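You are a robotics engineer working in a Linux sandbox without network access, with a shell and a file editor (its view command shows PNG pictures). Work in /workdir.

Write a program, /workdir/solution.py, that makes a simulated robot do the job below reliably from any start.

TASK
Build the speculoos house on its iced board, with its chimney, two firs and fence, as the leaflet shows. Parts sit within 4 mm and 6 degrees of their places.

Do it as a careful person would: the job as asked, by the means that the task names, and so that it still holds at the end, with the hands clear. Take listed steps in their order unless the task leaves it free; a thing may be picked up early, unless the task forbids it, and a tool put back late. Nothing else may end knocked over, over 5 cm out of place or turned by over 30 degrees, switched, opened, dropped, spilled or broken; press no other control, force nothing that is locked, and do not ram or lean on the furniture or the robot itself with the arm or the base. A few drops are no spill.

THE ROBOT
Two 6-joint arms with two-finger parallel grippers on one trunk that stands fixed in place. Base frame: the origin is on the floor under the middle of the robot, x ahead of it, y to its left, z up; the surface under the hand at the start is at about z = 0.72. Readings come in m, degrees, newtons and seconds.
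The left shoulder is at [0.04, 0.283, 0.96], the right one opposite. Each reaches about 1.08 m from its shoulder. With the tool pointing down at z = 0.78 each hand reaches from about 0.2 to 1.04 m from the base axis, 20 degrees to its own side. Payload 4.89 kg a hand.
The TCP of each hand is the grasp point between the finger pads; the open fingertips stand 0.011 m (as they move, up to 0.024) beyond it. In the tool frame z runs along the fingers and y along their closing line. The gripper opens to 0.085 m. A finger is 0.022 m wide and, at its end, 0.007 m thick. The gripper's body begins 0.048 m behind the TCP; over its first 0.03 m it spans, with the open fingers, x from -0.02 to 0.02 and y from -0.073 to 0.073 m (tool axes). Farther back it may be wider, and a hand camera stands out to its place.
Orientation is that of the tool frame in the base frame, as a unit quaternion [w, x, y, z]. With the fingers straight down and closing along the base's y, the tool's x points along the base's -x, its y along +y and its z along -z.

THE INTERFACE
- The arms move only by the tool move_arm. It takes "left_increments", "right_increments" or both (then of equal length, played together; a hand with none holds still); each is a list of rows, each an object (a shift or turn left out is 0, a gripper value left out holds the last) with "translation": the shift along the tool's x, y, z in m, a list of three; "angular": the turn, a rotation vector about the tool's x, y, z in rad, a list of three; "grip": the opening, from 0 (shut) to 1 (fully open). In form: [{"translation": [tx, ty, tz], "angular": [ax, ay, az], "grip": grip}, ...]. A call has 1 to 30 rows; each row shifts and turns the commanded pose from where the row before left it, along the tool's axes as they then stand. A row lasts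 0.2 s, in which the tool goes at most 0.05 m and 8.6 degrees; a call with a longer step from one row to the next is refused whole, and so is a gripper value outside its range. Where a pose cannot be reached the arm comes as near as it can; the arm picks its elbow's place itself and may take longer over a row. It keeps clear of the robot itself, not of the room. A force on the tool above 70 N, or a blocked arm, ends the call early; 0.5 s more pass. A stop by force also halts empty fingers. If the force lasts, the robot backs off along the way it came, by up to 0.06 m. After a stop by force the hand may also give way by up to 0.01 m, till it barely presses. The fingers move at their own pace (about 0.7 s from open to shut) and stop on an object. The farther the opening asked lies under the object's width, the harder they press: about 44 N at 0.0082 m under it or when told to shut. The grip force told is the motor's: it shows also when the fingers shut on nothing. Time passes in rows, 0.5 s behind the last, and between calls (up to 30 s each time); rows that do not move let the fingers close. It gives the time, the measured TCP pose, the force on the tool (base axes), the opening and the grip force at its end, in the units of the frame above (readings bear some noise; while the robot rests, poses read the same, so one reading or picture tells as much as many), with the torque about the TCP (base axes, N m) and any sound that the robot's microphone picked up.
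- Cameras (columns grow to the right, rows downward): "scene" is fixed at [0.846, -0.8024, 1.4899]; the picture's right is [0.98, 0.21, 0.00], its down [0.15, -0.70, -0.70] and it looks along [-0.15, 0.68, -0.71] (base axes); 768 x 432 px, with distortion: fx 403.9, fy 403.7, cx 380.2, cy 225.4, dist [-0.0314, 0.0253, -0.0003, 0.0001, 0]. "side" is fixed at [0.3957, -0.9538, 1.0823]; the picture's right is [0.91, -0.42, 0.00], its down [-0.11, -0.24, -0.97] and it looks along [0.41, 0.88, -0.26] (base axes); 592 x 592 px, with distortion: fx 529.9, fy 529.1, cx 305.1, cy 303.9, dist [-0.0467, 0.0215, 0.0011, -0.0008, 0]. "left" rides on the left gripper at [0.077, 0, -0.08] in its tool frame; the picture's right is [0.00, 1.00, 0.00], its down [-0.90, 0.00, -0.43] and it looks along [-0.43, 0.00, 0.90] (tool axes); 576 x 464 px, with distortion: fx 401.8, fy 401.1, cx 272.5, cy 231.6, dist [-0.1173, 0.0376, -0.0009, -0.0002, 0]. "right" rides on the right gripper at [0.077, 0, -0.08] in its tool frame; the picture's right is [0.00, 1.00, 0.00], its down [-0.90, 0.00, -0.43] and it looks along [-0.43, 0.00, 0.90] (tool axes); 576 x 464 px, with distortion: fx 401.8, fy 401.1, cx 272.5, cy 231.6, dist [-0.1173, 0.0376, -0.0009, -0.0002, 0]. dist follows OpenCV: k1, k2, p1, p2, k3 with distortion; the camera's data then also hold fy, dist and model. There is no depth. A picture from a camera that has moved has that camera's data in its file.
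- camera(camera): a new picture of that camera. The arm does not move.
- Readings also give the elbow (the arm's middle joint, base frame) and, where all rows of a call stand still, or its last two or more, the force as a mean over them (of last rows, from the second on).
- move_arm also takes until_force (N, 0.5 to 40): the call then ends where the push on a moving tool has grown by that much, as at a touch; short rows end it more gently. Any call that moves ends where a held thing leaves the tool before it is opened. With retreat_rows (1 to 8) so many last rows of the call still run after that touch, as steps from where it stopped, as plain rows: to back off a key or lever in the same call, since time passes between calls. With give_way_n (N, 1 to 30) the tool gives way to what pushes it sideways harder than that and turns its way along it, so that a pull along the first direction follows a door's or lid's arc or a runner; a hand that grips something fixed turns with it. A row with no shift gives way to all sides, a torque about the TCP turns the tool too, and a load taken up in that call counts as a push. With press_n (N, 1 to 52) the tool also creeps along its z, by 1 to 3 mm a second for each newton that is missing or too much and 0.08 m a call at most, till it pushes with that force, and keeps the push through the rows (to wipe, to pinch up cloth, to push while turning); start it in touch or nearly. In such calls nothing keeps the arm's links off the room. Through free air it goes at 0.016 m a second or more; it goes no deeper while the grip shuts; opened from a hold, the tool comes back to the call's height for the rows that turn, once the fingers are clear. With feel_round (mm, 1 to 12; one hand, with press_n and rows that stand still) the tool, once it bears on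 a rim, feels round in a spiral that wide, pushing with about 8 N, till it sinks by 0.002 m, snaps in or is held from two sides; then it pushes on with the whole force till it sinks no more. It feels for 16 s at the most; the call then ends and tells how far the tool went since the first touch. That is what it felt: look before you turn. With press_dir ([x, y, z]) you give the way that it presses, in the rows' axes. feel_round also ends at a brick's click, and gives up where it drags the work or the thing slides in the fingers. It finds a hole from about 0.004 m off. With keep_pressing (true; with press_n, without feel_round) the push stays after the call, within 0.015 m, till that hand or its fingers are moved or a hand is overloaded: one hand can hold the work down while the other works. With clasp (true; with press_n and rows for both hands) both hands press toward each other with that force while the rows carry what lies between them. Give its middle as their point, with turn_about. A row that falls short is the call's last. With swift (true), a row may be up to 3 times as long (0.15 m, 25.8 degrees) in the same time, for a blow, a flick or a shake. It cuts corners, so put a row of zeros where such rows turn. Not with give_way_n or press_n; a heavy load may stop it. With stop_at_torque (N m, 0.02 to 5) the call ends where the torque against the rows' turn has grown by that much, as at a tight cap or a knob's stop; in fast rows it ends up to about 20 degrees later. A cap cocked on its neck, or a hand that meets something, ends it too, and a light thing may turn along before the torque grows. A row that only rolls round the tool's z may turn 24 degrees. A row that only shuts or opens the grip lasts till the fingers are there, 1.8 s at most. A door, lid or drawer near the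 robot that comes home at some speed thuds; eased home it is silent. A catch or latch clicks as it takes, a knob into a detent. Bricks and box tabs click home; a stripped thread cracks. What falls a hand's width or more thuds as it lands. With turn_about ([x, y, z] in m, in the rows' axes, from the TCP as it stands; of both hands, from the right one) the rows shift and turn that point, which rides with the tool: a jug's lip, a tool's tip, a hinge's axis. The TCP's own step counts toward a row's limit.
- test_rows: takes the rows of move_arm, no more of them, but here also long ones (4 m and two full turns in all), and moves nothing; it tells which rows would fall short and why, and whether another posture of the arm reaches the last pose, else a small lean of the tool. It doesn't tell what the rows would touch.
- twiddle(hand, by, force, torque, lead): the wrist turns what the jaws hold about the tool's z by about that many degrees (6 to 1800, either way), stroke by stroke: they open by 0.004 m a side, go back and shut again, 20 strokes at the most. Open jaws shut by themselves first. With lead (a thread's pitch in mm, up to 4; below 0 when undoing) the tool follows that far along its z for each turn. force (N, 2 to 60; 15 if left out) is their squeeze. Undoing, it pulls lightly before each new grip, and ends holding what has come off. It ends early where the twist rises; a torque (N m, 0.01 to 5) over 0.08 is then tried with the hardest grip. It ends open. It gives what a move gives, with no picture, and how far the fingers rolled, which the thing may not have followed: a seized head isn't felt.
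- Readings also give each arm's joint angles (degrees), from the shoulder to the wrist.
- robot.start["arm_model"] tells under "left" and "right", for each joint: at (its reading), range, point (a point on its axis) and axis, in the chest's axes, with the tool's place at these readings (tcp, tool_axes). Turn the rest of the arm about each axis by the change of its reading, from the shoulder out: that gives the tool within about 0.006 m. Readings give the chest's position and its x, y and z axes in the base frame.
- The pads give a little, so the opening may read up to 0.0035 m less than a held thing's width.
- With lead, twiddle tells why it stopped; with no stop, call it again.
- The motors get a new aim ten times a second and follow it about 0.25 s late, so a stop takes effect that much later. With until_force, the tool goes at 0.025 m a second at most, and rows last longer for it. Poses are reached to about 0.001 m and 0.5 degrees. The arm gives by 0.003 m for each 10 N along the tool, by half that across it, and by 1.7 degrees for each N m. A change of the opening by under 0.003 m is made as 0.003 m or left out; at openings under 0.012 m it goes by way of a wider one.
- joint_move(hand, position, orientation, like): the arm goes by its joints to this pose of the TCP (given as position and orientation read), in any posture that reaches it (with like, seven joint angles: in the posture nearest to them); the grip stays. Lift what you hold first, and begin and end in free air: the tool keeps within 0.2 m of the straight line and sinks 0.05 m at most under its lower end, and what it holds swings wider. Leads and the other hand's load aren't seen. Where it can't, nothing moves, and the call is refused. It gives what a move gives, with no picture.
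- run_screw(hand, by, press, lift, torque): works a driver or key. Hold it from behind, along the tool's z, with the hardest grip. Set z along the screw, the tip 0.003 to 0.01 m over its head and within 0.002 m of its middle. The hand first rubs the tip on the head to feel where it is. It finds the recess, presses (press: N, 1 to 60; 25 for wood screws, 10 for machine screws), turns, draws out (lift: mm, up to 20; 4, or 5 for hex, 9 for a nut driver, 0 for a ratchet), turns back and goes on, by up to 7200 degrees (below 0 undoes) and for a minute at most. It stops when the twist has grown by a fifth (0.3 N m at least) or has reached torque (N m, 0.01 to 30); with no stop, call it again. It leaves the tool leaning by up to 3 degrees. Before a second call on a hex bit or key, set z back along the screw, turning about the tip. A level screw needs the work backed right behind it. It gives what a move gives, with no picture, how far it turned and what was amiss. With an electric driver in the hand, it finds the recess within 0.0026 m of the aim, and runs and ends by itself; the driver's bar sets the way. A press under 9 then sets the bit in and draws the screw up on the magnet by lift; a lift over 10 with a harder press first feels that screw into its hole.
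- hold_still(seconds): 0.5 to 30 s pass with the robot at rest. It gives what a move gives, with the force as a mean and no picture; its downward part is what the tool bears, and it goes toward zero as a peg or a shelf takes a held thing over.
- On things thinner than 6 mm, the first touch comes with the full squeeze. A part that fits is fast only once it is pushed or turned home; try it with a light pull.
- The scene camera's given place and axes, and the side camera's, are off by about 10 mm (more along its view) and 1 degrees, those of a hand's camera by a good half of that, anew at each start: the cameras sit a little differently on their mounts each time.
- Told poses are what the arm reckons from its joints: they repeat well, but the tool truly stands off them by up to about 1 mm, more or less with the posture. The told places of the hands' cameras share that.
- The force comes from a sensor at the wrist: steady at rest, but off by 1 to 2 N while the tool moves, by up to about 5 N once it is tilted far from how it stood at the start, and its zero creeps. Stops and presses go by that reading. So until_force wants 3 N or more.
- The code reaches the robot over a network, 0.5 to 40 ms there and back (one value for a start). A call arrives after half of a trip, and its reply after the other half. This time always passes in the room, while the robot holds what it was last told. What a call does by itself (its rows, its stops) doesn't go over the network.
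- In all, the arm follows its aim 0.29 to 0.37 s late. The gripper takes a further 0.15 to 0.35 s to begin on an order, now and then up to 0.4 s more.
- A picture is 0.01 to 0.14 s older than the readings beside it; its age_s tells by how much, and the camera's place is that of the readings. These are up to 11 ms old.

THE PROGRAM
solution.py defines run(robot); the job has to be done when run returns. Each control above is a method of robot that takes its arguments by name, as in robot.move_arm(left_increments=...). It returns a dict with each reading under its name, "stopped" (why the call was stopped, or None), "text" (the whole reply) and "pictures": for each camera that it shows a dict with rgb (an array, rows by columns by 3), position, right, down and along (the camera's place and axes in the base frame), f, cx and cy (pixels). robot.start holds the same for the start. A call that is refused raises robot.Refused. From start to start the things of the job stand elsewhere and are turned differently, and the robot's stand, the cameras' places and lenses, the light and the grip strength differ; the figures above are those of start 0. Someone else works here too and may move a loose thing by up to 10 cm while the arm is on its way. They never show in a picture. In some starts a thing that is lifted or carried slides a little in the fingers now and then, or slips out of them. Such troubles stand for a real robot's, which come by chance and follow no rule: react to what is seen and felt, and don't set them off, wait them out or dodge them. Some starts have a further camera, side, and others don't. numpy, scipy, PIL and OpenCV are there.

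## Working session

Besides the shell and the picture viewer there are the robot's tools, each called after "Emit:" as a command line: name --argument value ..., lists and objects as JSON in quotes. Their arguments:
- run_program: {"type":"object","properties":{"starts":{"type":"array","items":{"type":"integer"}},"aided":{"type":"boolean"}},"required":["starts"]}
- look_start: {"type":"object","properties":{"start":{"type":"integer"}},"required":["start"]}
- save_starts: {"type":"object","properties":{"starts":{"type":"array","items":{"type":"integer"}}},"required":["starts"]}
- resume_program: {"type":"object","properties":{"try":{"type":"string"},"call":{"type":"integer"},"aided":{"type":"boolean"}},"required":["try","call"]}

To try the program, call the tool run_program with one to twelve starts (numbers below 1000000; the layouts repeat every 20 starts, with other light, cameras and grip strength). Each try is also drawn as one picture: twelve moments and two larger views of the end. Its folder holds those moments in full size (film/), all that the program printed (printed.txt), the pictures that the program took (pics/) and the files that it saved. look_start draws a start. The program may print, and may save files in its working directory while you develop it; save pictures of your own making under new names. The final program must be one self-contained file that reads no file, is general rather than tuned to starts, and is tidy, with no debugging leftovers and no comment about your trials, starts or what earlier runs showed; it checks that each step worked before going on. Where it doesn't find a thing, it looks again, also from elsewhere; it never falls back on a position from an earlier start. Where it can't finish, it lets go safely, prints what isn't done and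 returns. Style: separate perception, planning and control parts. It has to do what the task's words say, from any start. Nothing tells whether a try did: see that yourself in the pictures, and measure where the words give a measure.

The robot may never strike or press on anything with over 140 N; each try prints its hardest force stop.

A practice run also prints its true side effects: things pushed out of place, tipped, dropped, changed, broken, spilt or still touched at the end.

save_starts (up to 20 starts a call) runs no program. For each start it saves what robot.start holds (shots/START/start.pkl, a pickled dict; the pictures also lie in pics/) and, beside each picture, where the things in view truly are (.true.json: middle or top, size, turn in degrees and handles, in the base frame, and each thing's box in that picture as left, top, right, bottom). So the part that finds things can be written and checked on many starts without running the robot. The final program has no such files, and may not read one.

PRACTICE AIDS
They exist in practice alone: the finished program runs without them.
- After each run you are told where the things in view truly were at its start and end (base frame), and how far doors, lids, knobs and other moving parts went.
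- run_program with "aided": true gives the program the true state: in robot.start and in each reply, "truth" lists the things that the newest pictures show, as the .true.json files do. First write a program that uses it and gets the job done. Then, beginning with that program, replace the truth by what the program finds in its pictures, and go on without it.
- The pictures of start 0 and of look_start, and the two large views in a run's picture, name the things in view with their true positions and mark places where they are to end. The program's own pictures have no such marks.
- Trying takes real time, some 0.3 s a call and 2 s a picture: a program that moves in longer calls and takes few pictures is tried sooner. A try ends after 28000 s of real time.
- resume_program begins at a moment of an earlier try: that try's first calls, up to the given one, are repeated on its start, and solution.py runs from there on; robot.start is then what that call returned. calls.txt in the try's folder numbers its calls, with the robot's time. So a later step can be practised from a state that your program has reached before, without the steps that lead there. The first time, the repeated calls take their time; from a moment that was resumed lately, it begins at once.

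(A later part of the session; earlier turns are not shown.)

```bash
cd /workdir && for s in 112 116; do grep -A14 "TAKE roof" runs/014_start$s/trace.txt | grep -v "^--" | cut -c1-140 | grep -v "measure roof \[[0-9]*\] \|TAKE chim"; done | head -70; grep -h "held roof\|held chimney" runs/014_*/trace.txt | cut -c10-80 | paste - - | head -24
```

```text
 496.6 TAKE roof right [ 670.6 -422.3  729.9] y110.0 t[ 0. -0.] spot [12.  0. 24.] lean 30 w24
 509.0    measure roof [54, 55] [-0.4 -0.5 -1. ] [-0.   0.   0.1] 555/567 err [-0. -1.  1.] tilt 0/0 yaw 0
 517.1    grip True 23.6 mm 10.9 N
 518.2    TRUE in hand roof [-0.9  0.2  0.5 -0.3]
 531.2    measure board [56] [-1.7  1.  -0.2] [-0.  -0.   0.6] 109/125 
 535.8    measure board [57] [ 0.6 -1.1 -0.4] [ 0.   0.  -0.3] 220/341 
 535.8    held roof 57 [-0.1 -0.3 -0.1] [-0.  0.  0.] 105/196
 542.9    felt off [-0.9  0.2  4.3] dF [ 0.  -0.2  0.1] sq 11.1
 553.3    measure board [58, 59] [-1.9  1.7  1.2] [-0.  -0.   0.5] 324/337 
 553.3    measure roof [58, 59] [1.2 1.3 2.4] [-0.5  0.1  0.3] 468/515 err [-0.  1.  1.] tilt 42/42 yaw 1
 553.3 PLACED
 553.3 TAKE roof right [ 859.5 -413.1  729.5] y96.6 t[3.8 6.5] spot [12.  0. 22.] lean 0 w24
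 565.3    measure roof [60, 61] [0.3 2.1 0.1] [ 1.9  1.9 -0.1] 463/712 err [ 0. -0.  1.] tilt 9/8 yaw 1
 568.8    measure roof [60, 61, 62] [ 0.1  0.1 -0.3] [-0.3 -0.1 -0.1] 706/1153 err [ 0. -0.  1.] tilt 8/8 yaw 1
 576.8    grip True 23.6 mm 12.4 N
 577.9    TRUE in hand roof [ 0.1  0.5  1.1 -0. ]
 590.7    measure board [63] [ 4.1  1.3 -1.6] [ 0.   0.  -0.5] 112/117 
 595.3    measure board [64] [ 0.1 -0.6  0. ] [ 0.   0.  -0.1] 102/103 
 595.3    held roof 64 [-0.1 -0.7  0. ] [-0.   0.   0.1] 195/316
 602.2    felt off [-0.  -0.2  4.7] dF [-0.2 -0.1  0.6] sq 12.3
 612.6    measure board [65, 66] [-1.8 -0.3 -0.5] [ 0.  -0.   0.5] 306/307 
 612.6    measure roof [65, 66] [-0.9  1.2 -1.1] [-0.1 -0.   0.6] 529/704 err [ 0. -0. -1.] tilt 42/42 yaw 1
 612.6 PLACED
 619.8    measure chimney [67] [ 0.7 -1.4 -0.2] [ 0.  -0.   2.1] 221/231 err [-1. -1.  1.] tilt 0/0 yaw 1
 382.3 TAKE roof right [ 905.9 -307.5  730.4] y-15.1 t[ 0. -0.] spot [12.  0. 24.] lean 40 w24
 394.9    measure roof [40, 41] [-0.6  0.2 -1.4] [0.  0.  0.2] 428/731 err [-0.  1. -0.] tilt 0/0 yaw -1
 404.2    grip True 23.6 mm 17.3 N
 405.3    TRUE in hand roof [-0.8  0.6 -0.7 -0.1]
 412.0    TRUE in hand roof [-0.1  0.2  0.8 -3.1]
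 415.1    measure board [42] [-1.9 -1.2 -1. ] [-0.  0. -1.] 128/153 
 418.9    measure board [43] [-0.8  0.1  1.3] [ 0.  -0.   0.5] 109/148 
 418.9    held roof 43 [-0.4  0.7 -0.5] [-0.  -0.   0.1] 69/322
 426.1    TRUE in hand roof [-0.   0.1 -0.4 -0.2]
 428.2    felt off [-0.6  0.4  3.2] dF [0.4 0.2 0.2] sq 16.9
 440.3    measure board [44, 45] [ 0.3 -0.4 -0.7] [ 0.   0.  -0.4] 300/300 
 440.3    measure roof [44, 45] [ 0.7  1.1 -0.6] [ 0.5  0.1 -0. ] 571/827 err [ 1.  1. -1.] tilt 42/42 yaw 0
 440.3 PLACED
 440.3 TAKE roof right [ 651.8 -286.4  723. ] y-101.9 t[-0. -0.] spot [12.  0. 22.] lean 0 w24
 452.1    measure roof [46, 47] [-1.5  0.6 -1.5] [-0.1  1.2 -0.2] 523/786 err [-0. -0.  0.] tilt 6/6 yaw -1
 460.9    grip True 23.6 mm 15.5 N
 462.0    TRUE in hand roof [-0.6  0.1  0.3  0.4]
 469.4    measure board [48] [ 0.5 -0.3  0.4] [-0.  0. -0.] 114/115 
 473.0    measure board [49] [0.9 0.7 0.4] [-0.1  0.  -0.1] 325/387 
 473.0    held roof 49 [-0.3  1.1  0. ] [-0.   0.  -0.3] 162/339
 481.2    felt off [-1.3  0.7  2.7] dF [ 0.2 -0.4  0.4] sq 15.9
 492.9    measure board [50, 51] [-1.7 -0.3 -0.2] [ 0.  -0.   0.3] 259/260 
 492.9    measure roof [50, 51] [-0.4 -1.2 -0.6] [-0.5  0.5 -0.2] 404/636 err [2. 1. 0.] tilt 42/42 yaw -1
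 492.9 PLACED
 501.4    measure chimney [52] [ 0.1 -1.6  0.3] [-0.  -0.  -0.9] 242/249 err [0. 0. 1.] tilt 0/0 yaw -0
 held roof 48 [-0.3 -0.5 -0. ] [-0.   0.   0.1] 28/310	 held roof 54 [-0.  -0.7 -0. ] [-0.  0.  0.] 206/345
 held chimney 81 [ 0.  -1.9 -0. ] [ 0.  -0.   0.1] 44/117	 held roof 63 [ 0.1 -0.3 -0. ] [0.  0.  0.3] 156/374
 held roof 77 [ 0.3  0.7 -0. ] [ 0.  -0.  -0.1] 98/328	 held chimney 84 [0.4 0.7 0.1] [0. 0. 0.] 47/114
 held roof 62 [0.5 1.2 0.2] [-0.1 -0.   0.1] 116/331	 held roof 68 [-0.3 -0.5  0. ] [-0.   0.  -0.1] 195/320
 held chimney 75 [-0.2  0.1  0. ] [ 0. -0.  0.] 67/100	 held roof 50 [ 1.1  0.2 -0.1] [ 0.  -0.1 -0.1] 83/146
 held roof 56 [-0.4 -0.1  0.1] [0.  0.  0.1] 91/273	 held chimney 62 [0.5 0.4 0.1] [ 0.  0. -0.] 45/135
 held roof 47 [ 0.3  0.2 -0. ] [-0.  -0.  -0.1] 186/346	 held roof 53 [-0.2  1.8 -0. ] [ 0.   0.  -0.2] 153/313
 held chimney 59 [ 0.   0.2 -0. ] [ 0. -0. -0.] 32/74	 held roof 44 [ 0.   0.1 -0. ] [ 0. -0. -0.] 97/311
 held roof 50 [-0.1 -0.8 -0. ] [-0.   0.  -0.1] 204/338	 held chimney 56 [0.4 0.4 0.1] [0. 0. 0.] 57/119
 held roof 51 [-0.1  0.6 -0.1] [0. 0. 0.] 132/177	 held roof 57 [-0.3 -0.2  0. ] [-0.  0. -0.] 85/293
 held chimney 63 [-0.3 -0.4  0.1] [-0. -0. -0.] 91/131	 held roof 57 [-0.1 -0.3 -0.1] [-0.  0.  0.] 105/196
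 held roof 64 [-0.1 -0.7  0. ] [-0.   0.   0.1] 195/316	 held chimney 70 [-0.6  0.7  0.1] [ 0. -0.  0.] 61/119
 held roof 64 [-0.2 -0.4 -0. ] [ 0.   0.  -0.1] 13/337	 held roof 70 [-0.  -0.4 -0. ] [0.  0.  0.1] 153/317
 held chimney 76 [-0.5 -0.5  0.1] [ 0. -0.  0.] 65/105	 held roof 43 [-0.4  0.7 -0.5] [-0.  -0.   0.1] 69/322
 held roof 49 [-0.3  1.1  0. ] [-0.   0.  -0.3] 162/339	 held chimney 55 [-0.6  0.2  0. ] [-0.  0. -0.] 58/82
 held roof 43 [ 2.  -0.2  0.1] [-0.   0.   0.1] 169/276	 held roof 50 [-0.1  0.3  0. ] [ 0.   0.  -0.1] 150/288
 held chimney 56 [ 0.   0.1 -0. ] [-0. -0. -0.] 80/105	 held roof 52 [ 0.1 -1.1  0. ] [-0.  -0.   0.1] 50/136
 held roof 58 [-0.5 -1.   0. ] [-0.   0.   0.2] 230/324	 held chimney 64 [-0.5 -0.5  0.1] [ 0. -0.  0.] 63/98
```

```bash
cd /workdir && wc -l src/* && cat build.sh && ls runs | tail -20
```

```text
    18 src/00_head.py
   240 src/10_geometry.py
   152 src/20_kit.py
   115 src/30_views.py
   145 src/35_fit.py
   163 src/40_search.py
   276 src/45_scene.py
    71 src/50_arm.py
   351 src/60_plan.py
   127 src/70_control.py
   354 src/80_job.py
  2012 total
cat src/*.py > sol.py
if [ "$1" = final ]; then cp sol.py solution.py; elif [ "$1" = dev ]; then cat sol.py dev/99_dev.py > solution.py; fi
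013_start105
013_start107
013_start109
013_start111
013_start113
013_start116
013_start117
013_start118
014_start104
014_start105
014_start106
014_start107
014_start108
014_start110
014_start111
014_start112
014_start113
014_start116
014_start117
014_start118
```

```bash
cd /workdir && cat src/00_head.py src/10_geometry.py src/20_kit.py
```

```text
"""Builds the speculoos house on its iced board, in the order of the leaflet.

The file has five parts: geometry (solids and the drawings of the kit), perception (finding and measuring things
with the hand cameras), planning (reach, clearance, grasps and paths), control (guarded moves and grips) and the job.
Lengths are in metres, except in the drawings, which are in millimetres.
"""
import itertools
from collections import Counter, namedtuple
from contextlib import suppress
from functools import cached_property, lru_cache

import cv2
import numpy as np
from scipy.spatial.transform import Rotation

MM = 1e-3
UP = np.array([0.0, 0.0, 1.0])
HANDS = ("left", "right")


# ======================================================================================================================
# Geometry
# ======================================================================================================================

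def frame(rotation=np.eye(3), position=(0, 0, 0)):
    pose = np.eye(4)
    pose[:3, :3], pose[:3, 3] = rotation, position
    return pose


def shift(vector):
    return frame(position=vector)


def mm(x=0.0, y=0.0, z=0.0):
    """A shift given in millimetres."""
    return shift((x * MM, y * MM, z * MM))


def turn(axis, degrees):
    c, s = np.cos(np.radians(degrees)), np.sin(np.radians(degrees))
    i, j = {"x": (1, 2), "y": (2, 0), "z": (0, 1)}[axis]
    pose = np.eye(4)
    pose[i, i], pose[i, j], pose[j, i], pose[j, j] = c, -s, s, c
    return pose


def inverse(pose):
    return frame(pose[:3, :3].T, -pose[:3, :3].T @ pose[:3, 3])


def apply(pose, points):
    return points @ pose[:3, :3].T + pose[:3, 3]


def twist(step):
    """The pose given by a shift and a rotation vector."""
    return frame(Rotation.from_rotvec(step[3:6]).as_matrix(), step[:3])


def untwist(pose):
    return np.r_[pose[:3, 3], Rotation.from_matrix(pose[:3, :3]).as_rotvec()]


def apart(a, b):
    """Distance and angle (degrees) between two poses."""
    step = untwist(inverse(a) @ b)
    return np.linalg.norm(step[:3]), np.degrees(np.linalg.norm(step[3:]))


def raised(pose, height):
    return shift(UP * height) @ pose


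def heading(pose):
    return np.degrees(np.arctan2(pose[1, 0], pose[0, 0]))


def tilt(pose):
    return np.degrees(np.arccos(min(pose[2, 2], 1.0)))


def levelled(pose, level):
    """A pose stood upright at a height."""
    return shift((*pose[:2, 3], level)) @ turn("z", heading(pose))


def swung(pose, pivot, rotation):
    """A pose turned about a point by a rotation vector, both in the base frame."""
    return shift(pivot) @ twist(np.r_[0, 0, 0, rotation]) @ shift(-pivot) @ pose


def line(start, end, stride):
    """Poses on the straight way to another pose, at most a stride (m) and 8 degrees apart."""
    step = untwist(inverse(start) @ end)
    count = int(np.ceil(max(np.linalg.norm(step[:3]) / stride, np.degrees(np.linalg.norm(step[3:])) / 8, 1) - 1e-6))
    return [start @ twist(step * (i + 1) / count) for i in range(count)]


def unit(vectors):
    return vectors / (np.linalg.norm(vectors, axis=-1, keepdims=True) + 1e-12)


def mirrored(half):
    """A whole outline from its right half, which runs upward."""
    return list(half) + [(-x, z) for x, z in reversed(half) if x]


def oblong(x0, x1, z0, z1):
    return [(x1, z0), (x1, z1), (x0, z1), (x0, z0)]


def counter_clockwise(drawn):
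    """A drawn outline (mm) in metres, running counter-clockwise."""
    outline = np.array(drawn, float) * MM
    following = np.roll(outline, -1, axis=0)
    return outline[::-1] if np.sum(outline[:, 0] * following[:, 1] - outline[:, 1] * following[:, 0]) < 0 else outline


def along_outline(outline, spacing):
    """Points along a closed counter-clockwise outline, with the outward normal at each."""
    points, normals = [], []
    for a, b in zip(outline, np.roll(outline, -1, axis=0)):
        count = max(1, int(round(np.linalg.norm(b - a) / spacing)))
        points.append(a + np.outer((np.arange(count) + 0.5) / count, b - a))
        normals.append(np.tile(unit(np.array([b[1] - a[1], a[0] - b[0]])), (count, 1)))
    return np.concatenate(points), np.concatenate(normals)


def lifted(flat, y):
    """Points of the x-z plane as points in space."""
    return np.column_stack([flat[:, 0], np.broadcast_to(y, len(flat)), flat[:, 1]])


class Prism:
    """An outline in the x-z plane (mm), drawn out along y, at a place in its body's frame.

    It has a colour only if its edges stand out in pictures.
    """

    def __init__(self, outline, thickness, colour=None, place=np.eye(4)):
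        self.outline = outline = counter_clockwise(outline)
        self.half, self.colour, self.place, self.from_body = thickness * MM / 2, colour, place, inverse(place)
        (x0, z0), (x1, z1) = outline.min(0), outline.max(0)
        self.low, self.high = np.array([x0, -self.half, z0]), np.array([x1, self.half, z1])
        self.is_box = len(outline) == 4 and len(np.unique(outline[:, 0])) == len(np.unique(outline[:, 1])) == 2
        if not self.is_box:
            self.cell = 0.25 * MM
            self.origin = outline.min(0) - 4 * MM
            size = np.ceil((outline.max(0) + 4 * MM - self.origin) / self.cell).astype(int) + 1
            mask = np.zeros(size[::-1], np.uint8)
            cv2.fillPoly(mask, [np.round((outline - self.origin) / self.cell * 16).astype(np.int32)], 1, shift=4)
            outer, inner = (cv2.distanceTransform(m, cv2.DIST_L2, cv2.DIST_MASK_PRECISE) for m in (1 - mask, mask))
            self.field = (outer - inner + mask) * self.cell

    def local_distance(self, points):
        """Signed distance from points in the prism's own frame."""
        if self.is_box:
            beyond = np.maximum(self.low - points, points - self.high)
            return np.linalg.norm(np.maximum(beyond, 0), axis=-1) + np.minimum(beyond.max(-1), 0)
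        cells = (points[..., ::2] - self.origin) / self.cell
        kept = np.clip(cells, 0, np.array(self.field.shape[::-1]) - 1)
        index = np.round(kept).astype(int)
        flat = self.field[index[..., 1], index[..., 0]] + np.linalg.norm(cells - kept, axis=-1) * self.cell
        across = np.abs(points[..., 1]) - self.half
        return np.hypot(np.maximum(flat, 0), np.maximum(across, 0)) + np.minimum(np.maximum(flat, across), 0)

    def hides(self, eye, points, margin):
        """Which points (body frame) the prism, grown by a margin, hides from an eye."""
        eye, points = apply(self.from_body, eye), apply(self.from_body, points)
        rays = points - eye
        rays[np.abs(rays) < 1e-9] = 1e-9
        ends = (self.low - margin - eye) / rays, (self.high + margin - eye) / rays
        enter = np.maximum(np.minimum(*ends).max(1), 0)
        leave = np.minimum(np.maximum(*ends).min(1), 1 - 1.5 * MM / np.linalg.norm(rays, axis=1))
        hit = enter < leave
        if not self.is_box and hit.any():
            steps = enter[hit, None] + (leave - enter)[hit, None] * np.linspace(0.02, 0.98, 20)
            hit[hit] = self.local_distance(eye + rays[hit, None] * steps[..., None]).min(1) < margin + 1e-6
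        return hit

    def edges(self, spacing):
        """Points on the edges (body frame), each with the normals of the two faces that meet there."""
        flat, normals = along_outline(self.outline, spacing)
        rows = [(lifted(flat, side * self.half), lifted(normals, 0), np.tile([0.0, side, 0.0], (len(flat), 1)))
                for side in (-1, 1)]
        sides = along_outline(self.outline, 1.0)[1]
        count = max(3, int(round(4 * self.half / spacing)))
        ys = ((np.arange(count) + 0.5) / count * 2 - 1) * self.half * 0.85
        for corner, before, after in zip(self.outline, np.roll(sides, 1, axis=0), sides):
            if before[0] * after[1] - before[1] * after[0] > 0.3:
                rows.append(tuple(lifted(np.tile(v, (count, 1)), y) for v, y in ((corner, ys), (before, 0), (after, 0))))
        points, first, second = (np.concatenate(column) for column in zip(*rows))
        return apply(self.place, points), first @ self.place[:3, :3].T, second @ self.place[:3, :3].T

    def faces(self, spacing, inset=0.0):
        """Points spread over the faces (body frame), with their normals."""
        def spread(low, high):
            count = max(1, int(round((high - low) / spacing)))
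            return low + (np.arange(count) + 0.5) / count * (high - low)
        grid = np.array(list(itertools.product(spread(self.low[0], self.high[0]), spread(self.low[2], self.high[2]))))
        grid = grid[self.local_distance(lifted(grid, 0)) < -min(inset, 0.9 * self.half)]
        rim, normals = along_outline(self.outline, spacing)
        rows = [(lifted(grid, side * self.half), np.tile([0.0, side, 0.0], (len(grid), 1))) for side in (-1, 1)]
        rows += [(lifted(rim, y), lifted(normals, 0)) for y in spread(-self.half, self.half)]
        points, normals = (np.concatenate(column) for column in zip(*rows))
        return apply(self.place, points), normals @ self.place[:3, :3].T


def block(x, y, z, colour=None):
    """A box, given by its three ranges in millimetres."""
    return Prism(oblong(*x, *z), y[1] - y[0], colour, mm(y=(y[0] + y[1]) / 2))


class Shape:
    """A rigid body: prisms, and flat patches on them.

    A patch is an outline, a colour and a place at which it faces -y. One without colour is a gap in the biscuit's brown.
    """

    def __init__(self, prisms, patches=()):
        self.prisms, self.patches = prisms, patches
        corners = np.concatenate([apply(p.place, lifted(p.outline, side * p.half)) for p in prisms for side in (-1, 1)])
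        self.corners, self.low, self.high = corners, corners.min(0), corners.max(0)
        self.middle, self.radius = (self.low + self.high) / 2, np.linalg.norm(self.high - self.low) / 2

    @lru_cache(maxsize=None)
    def hull_points(self, spacing=4 * MM):
        """Points all over the surface, for clearance checks."""
        return np.concatenate([self.corners] + [p.edges(spacing)[0] for p in self.prisms]
                              + [p.faces(2 * spacing)[0] for p in self.prisms])

    def distance(self, points, limit=0.03):
        """The least distance from any of the points (body frame), or the limit."""
        points = points[np.all((points > self.low - limit) & (points < self.high + limit), axis=1)]
        if not len(points):
            return limit
        return min(limit, self.distances(points).min())

    def distances(self, points):
        return np.min([p.local_distance(apply(p.from_body, points)) for p in self.prisms], axis=0)

    def hides(self, eye, points, margin):
        hidden = np.zeros(len(points), bool)
        for prism in self.prisms:
            hidden |= prism.hides(eye, points, margin)
        return hidden


class Thing:
    """A shape at a pose in the base frame. A part that is built in has a seat: its pose in the board's frame."""

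    def __init__(self, kind, pose, shape=None):
        self.kind, self.shape, self.pose, self.seat = kind, shape or SHAPES[kind], pose, None

    @property
    def centre(self):
        return apply(self.pose, self.shape.middle)


# The kit. Upright parts have their origin in the middle of their foot, x along them and z up. A roof half has its
# origin under its middle and x toward its eave. The board and the racks have theirs in the middle of their tops.

NOMINAL_TABLE = 0.72
PLATE = 7.0
PITCH = 42.0
BOARD_HEIGHT, RACK_HEIGHT = 12.0, 9.0
TOP_HEIGHTS = {"board": BOARD_HEIGHT, "wall rack": RACK_HEIGHT, "roof rack": RACK_HEIGHT, "leaflet": 0.0}
KNOB_X, KNOB_WIDTH, KNOB_TOP = 12.0, 24.0, 25.0
HOOK_CORNER = (65.7, 64.3)
FACING_UP = turn("x", -90)
LEAFLET_FACE = turn("y", 27.8) @ turn("z", -90)


def plate(half_outline, patches):
    """A flat biscuit with the same patches on both faces."""
    both = [(outline, colour, turn("z", angle) @ mm(y=-PLATE / 2)) for outline, colour in patches for angle in (0, 180)]
    return Shape([Prism(mirrored(half_outline), PLATE, "biscuit")], both)


def window(half_width, low, high):
    return oblong(-half_width, half_width, low, high), None


def rails(x, y, half_length, height, groove):
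    return [block((x - half_length, x + half_length), (low, low + 5), (0, height))
            for low in (y - groove / 2 - 5, y + groove / 2)]


def board_shape():
    prisms = [block((-160, 160), (-105, 105), (-BOARD_HEIGHT, 0))]
    for x, y, rail, stop in ((0, -12, 33, 61), (0, 68, 33, 61), (62, -78, 36, 37), (-62, -78, 36, 37)):
        prisms += rails(x, y, rail, 11, 8)
        prisms += [block((x + s * (stop + 2.5) - 2.5, x + s * (stop + 2.5) + 2.5), (y - 9, y + 9), (0, 11))
                   for s in (-1, 1)]
    for x, y in FIR_SOCKETS:
        prisms.append(block((x - 22, x + 22), (y - 14, y + 14), (0, 11)))
    ring = np.array([(np.cos(a), np.sin(a)) for a in np.radians(np.arange(0, 360, 30))]) * 6.0
    sweets = [(ring + (x, y), colour, mm(z=0.6) @ FACING_UP) for x, y, colour in SWEETS]
    return Shape(prisms, [(oblong(-159.8, 159.8, -104.8, 104.8), "white", mm(z=-0.5) @ FACING_UP)] + sweets)


def rack_shape(width, slots):
    prisms = [block((-width / 2, width / 2), (-135, 135), (-RACK_HEIGHT, 0), "wood")]
    for kind, x, y, half_length in slots:
        prisms += rails(x, y, half_length, 14, 10)
    return Shape(prisms)


FIR_SOCKETS = ((118, 30), (-118, 0))
SWEETS = ((3, -34, "red"), (-3, -51, "yellow"), (3, -68, "green"), (-3, -85, "red"))
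RACK_SLOTS = {
    "wall rack": (("fence", -46, -100, 34), ("fence", 46, -100, 34), ("side wall", 0, -45, 60), ("side wall", 0, 5, 60),
                  ("door gable", 0, 55, 60), ("window gable", 0, 105, 60)),
    "roof rack": (("forked fir", -55, -50, 20), ("forked fir", -55, 0, 20),
                  ("pointed fir", -55, 50, 20), ("pointed fir", -55, 100, 20)),
}
GABLE = [(58.5, 0), (60, 1.5), (60, 40.5), (76.3, 62.6), (76.5, 66), (71.9, 70.1), HOOK_CORNER, (48.6, 79.7),
         (47, 76.8), (47, 36), (39, 36), (39, 85.3), (37.3, 89.9), (0, 123.5)]
FIR = [(14, 0), (15.5, 1.5), (15.5, 13.6), (32, 15.8), (18, 37.2), (25.6, 37.3), (13, 58.5), (17.7, 58.7)]
NEEDLES = [([(side * x, z) for x, z in outline], "green") for side in (-1, 1) for outline in (
    [(8, 18.5), (25.3, 18.5), (14, 35), (8, 35)], [(8, 40.3), (20.3, 40.3), (10, 56), (8, 56)])]
DOOR = mirrored([(15, 9), (15, 40), (13.9, 45.7), (10.6, 50.6), (5.7, 53.9), (0, 55)])

SHAPES = {
    "board": board_shape(),
    "wall rack": rack_shape(190, RACK_SLOTS["wall rack"]),
    "roof rack": rack_shape(220, RACK_SLOTS["roof rack"]),
    "leaflet": Shape([Prism([(0, 0), (190, 0), (190, 100), (140, 266)], 420)],
                     [(oblong(-210, 210, 1, 298), "white", LEAFLET_FACE)]),
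    "door gable": plate(GABLE, [(DOOR, None), window(8.7, 73.6, 91.6)]),
    "window gable": plate(GABLE, [window(18.6, 24.3, 53.7)]),
    "side wall": plate([(34.5, 0), (36, 2.5), (36, 37), (44, 37), (44, 2.5), (45.5, 0), (56, 0), (56, 77)],
                       [window(18.3, 28, 55.3)]),
    "fence": plate([(34.5, 0), (36, 1.5), (36, 30), (27, 40), (18, 30), (9, 40), (0, 30)], []),
    "forked fir": plate(FIR + [(8, 74), (5.5, 74), (4, 71.5), (4, 35)], NEEDLES),
    "pointed fir": plate([(4, 36.2), (4, 2.5), (5.5, 0)] + FIR + [(0, 88)], NEEDLES),
    "roof": Shape([block((-43.5, 43.5), (-58, 58), (0, PLATE), "biscuit"),
                   block((KNOB_X - 12, KNOB_X + 12), (-12, 12), (PLATE, KNOB_TOP), "pink")]),
    "chimney": Shape([Prism(mirrored([(0, 14.6), (16.2, 0), (18, 0), (18, 40)]), 22, "biscuit"),
                      block((-18, 18), (-11, 11), (40, 44), "white")]),
}

BASES = ("board", *RACK_SLOTS)
BLOCKS = ("roof", "chimney")

HOUSE = mm(y=28)
ROOF_PLACE = mm(HOOK_CORNER[0], 0, HOOK_CORNER[1]) @ turn("y", PITCH) @ mm(x=-43.5)
STEPS = (
    ("door gable", [mm(y=-12)]),
    ("window gable", [mm(y=68)]),
    ("side wall", [HOUSE @ mm(x=side * 43) @ turn("z", 90) for side in (-1, 1)]),
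    ("roof", [HOUSE @ turn("z", angle) @ ROOF_PLACE for angle in (0, 180)]),
    ("chimney", [HOUSE @ mm(z=118.3)]),
    ("forked fir", [mm(x, y) for x, y in FIR_SOCKETS]),
    ("pointed fir", [mm(x, y) @ turn("z", 90) for x, y in FIR_SOCKETS]),
    ("fence", [mm(side * 62, -78) for side in (-1, 1)]),
)
SEATS = dict(STEPS)
PARTS = list(SEATS)
BUILT_OVER_BY = {"door gable": ("side wall",), "window gable": ("side wall",), "side wall": ("roof",),
                 "roof": ("chimney",), "forked fir": ("pointed fir",)}
# The height above its seat at which a plate's foot meets its guides, and half the length of a foot in a groove.
ENTRY_HEIGHTS = {"door gable": 11, "window gable": 11, "fence": 11, "forked fir": 11, "side wall": 36, "pointed fir": 35}
HALF_FEET = {"door gable": 60, "window gable": 60, "fence": 36}


def seatings(kind, seat):
    """The poses in which a part fills a seat: all but the roof halves fit it either way round."""
    return [seat @ turn("z", angle) for angle in ((0,) if kind == "roof" else (0, 180))]


def cocked(kind, seat):
    """The poses in which a plate can come to rest with one end on a stop of its groove."""
    half = HALF_FEET.get(kind)
    return [seat @ mm(side * (half - 4)) @ turn("y", side * np.degrees(4.7 / half)) @ mm(-side * half)
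            for side in (-1, 1) if half]


# The hand, in the tool's frame.

POINTING_DOWN = turn("y", 180)
CAMERA_MOUNT = frame(np.array([[0, 1, 0], [-0.9026, 0, -0.4305], [-0.4305, 0, 0.9026]]).T, (0.077, 0, -0.08))
FULL_OPENING = 85.0
PAD_DEPTH = 12.0


def finger_reach(opening):
    """How far the fingertips stand beyond the TCP at an opening (both mm)."""
    return 24.3 - 13.3 * (max(opening - 15, 0) / 70) ** 2.3


@lru_cache(maxsize=None)
def hand_shape(opening):
    """The gripper with its camera at an opening (mm)."""
    inner, tip = opening / 2, finger_reach(opening)
    knuckle_y, knuckle_z = np.interp(opening, (7, 25, 85), (63, 66, 69)), np.interp(opening, (7, 25, 85), (-67, -71, -88))
    finger = [(inner + 6, tip - 6), (inner + 13.5, tip - 6), (inner + 13.5, tip - 38), (inner + 6, tip - 38)]
    link = [(inner, tip - 38), (inner + 15, tip - 39), (inner + 30, tip - 45), (knuckle_y, knuckle_z + 3),
            (knuckle_y - 2, knuckle_z - 7), (40, -90), (5, -82), (6, -65)]
    pad = [(11, tip - 38), (11, tip - 4), (9.5, tip - 1.2), (7, tip)]
    prisms = [Prism(mirrored([(43, -100), (43, -78), (22, -48)]), 40, None, turn("z", 90)),
              block((-55, -30), (-19, 19), (-123, -83)),
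              Prism([(63, -93), (83, -83), (98, -107), (77, -116), (36, -128), (36, -114), (68, -103)], 30),
              Prism([(39 * np.cos(a), 39 * np.sin(a)) for a in np.radians(np.arange(0, 360, 30))], 110, None,
                    mm(z=-155) @ turn("x", 90))]
    for side in (90, -90):
        prisms += [Prism(finger, 15, None, turn("z", side)), Prism(link, 32, None, turn("z", side)),
                   Prism(mirrored(pad), 7, None, mm(y=np.sign(side) * (inner + 3.5)))]
    return Shape(prisms)
```

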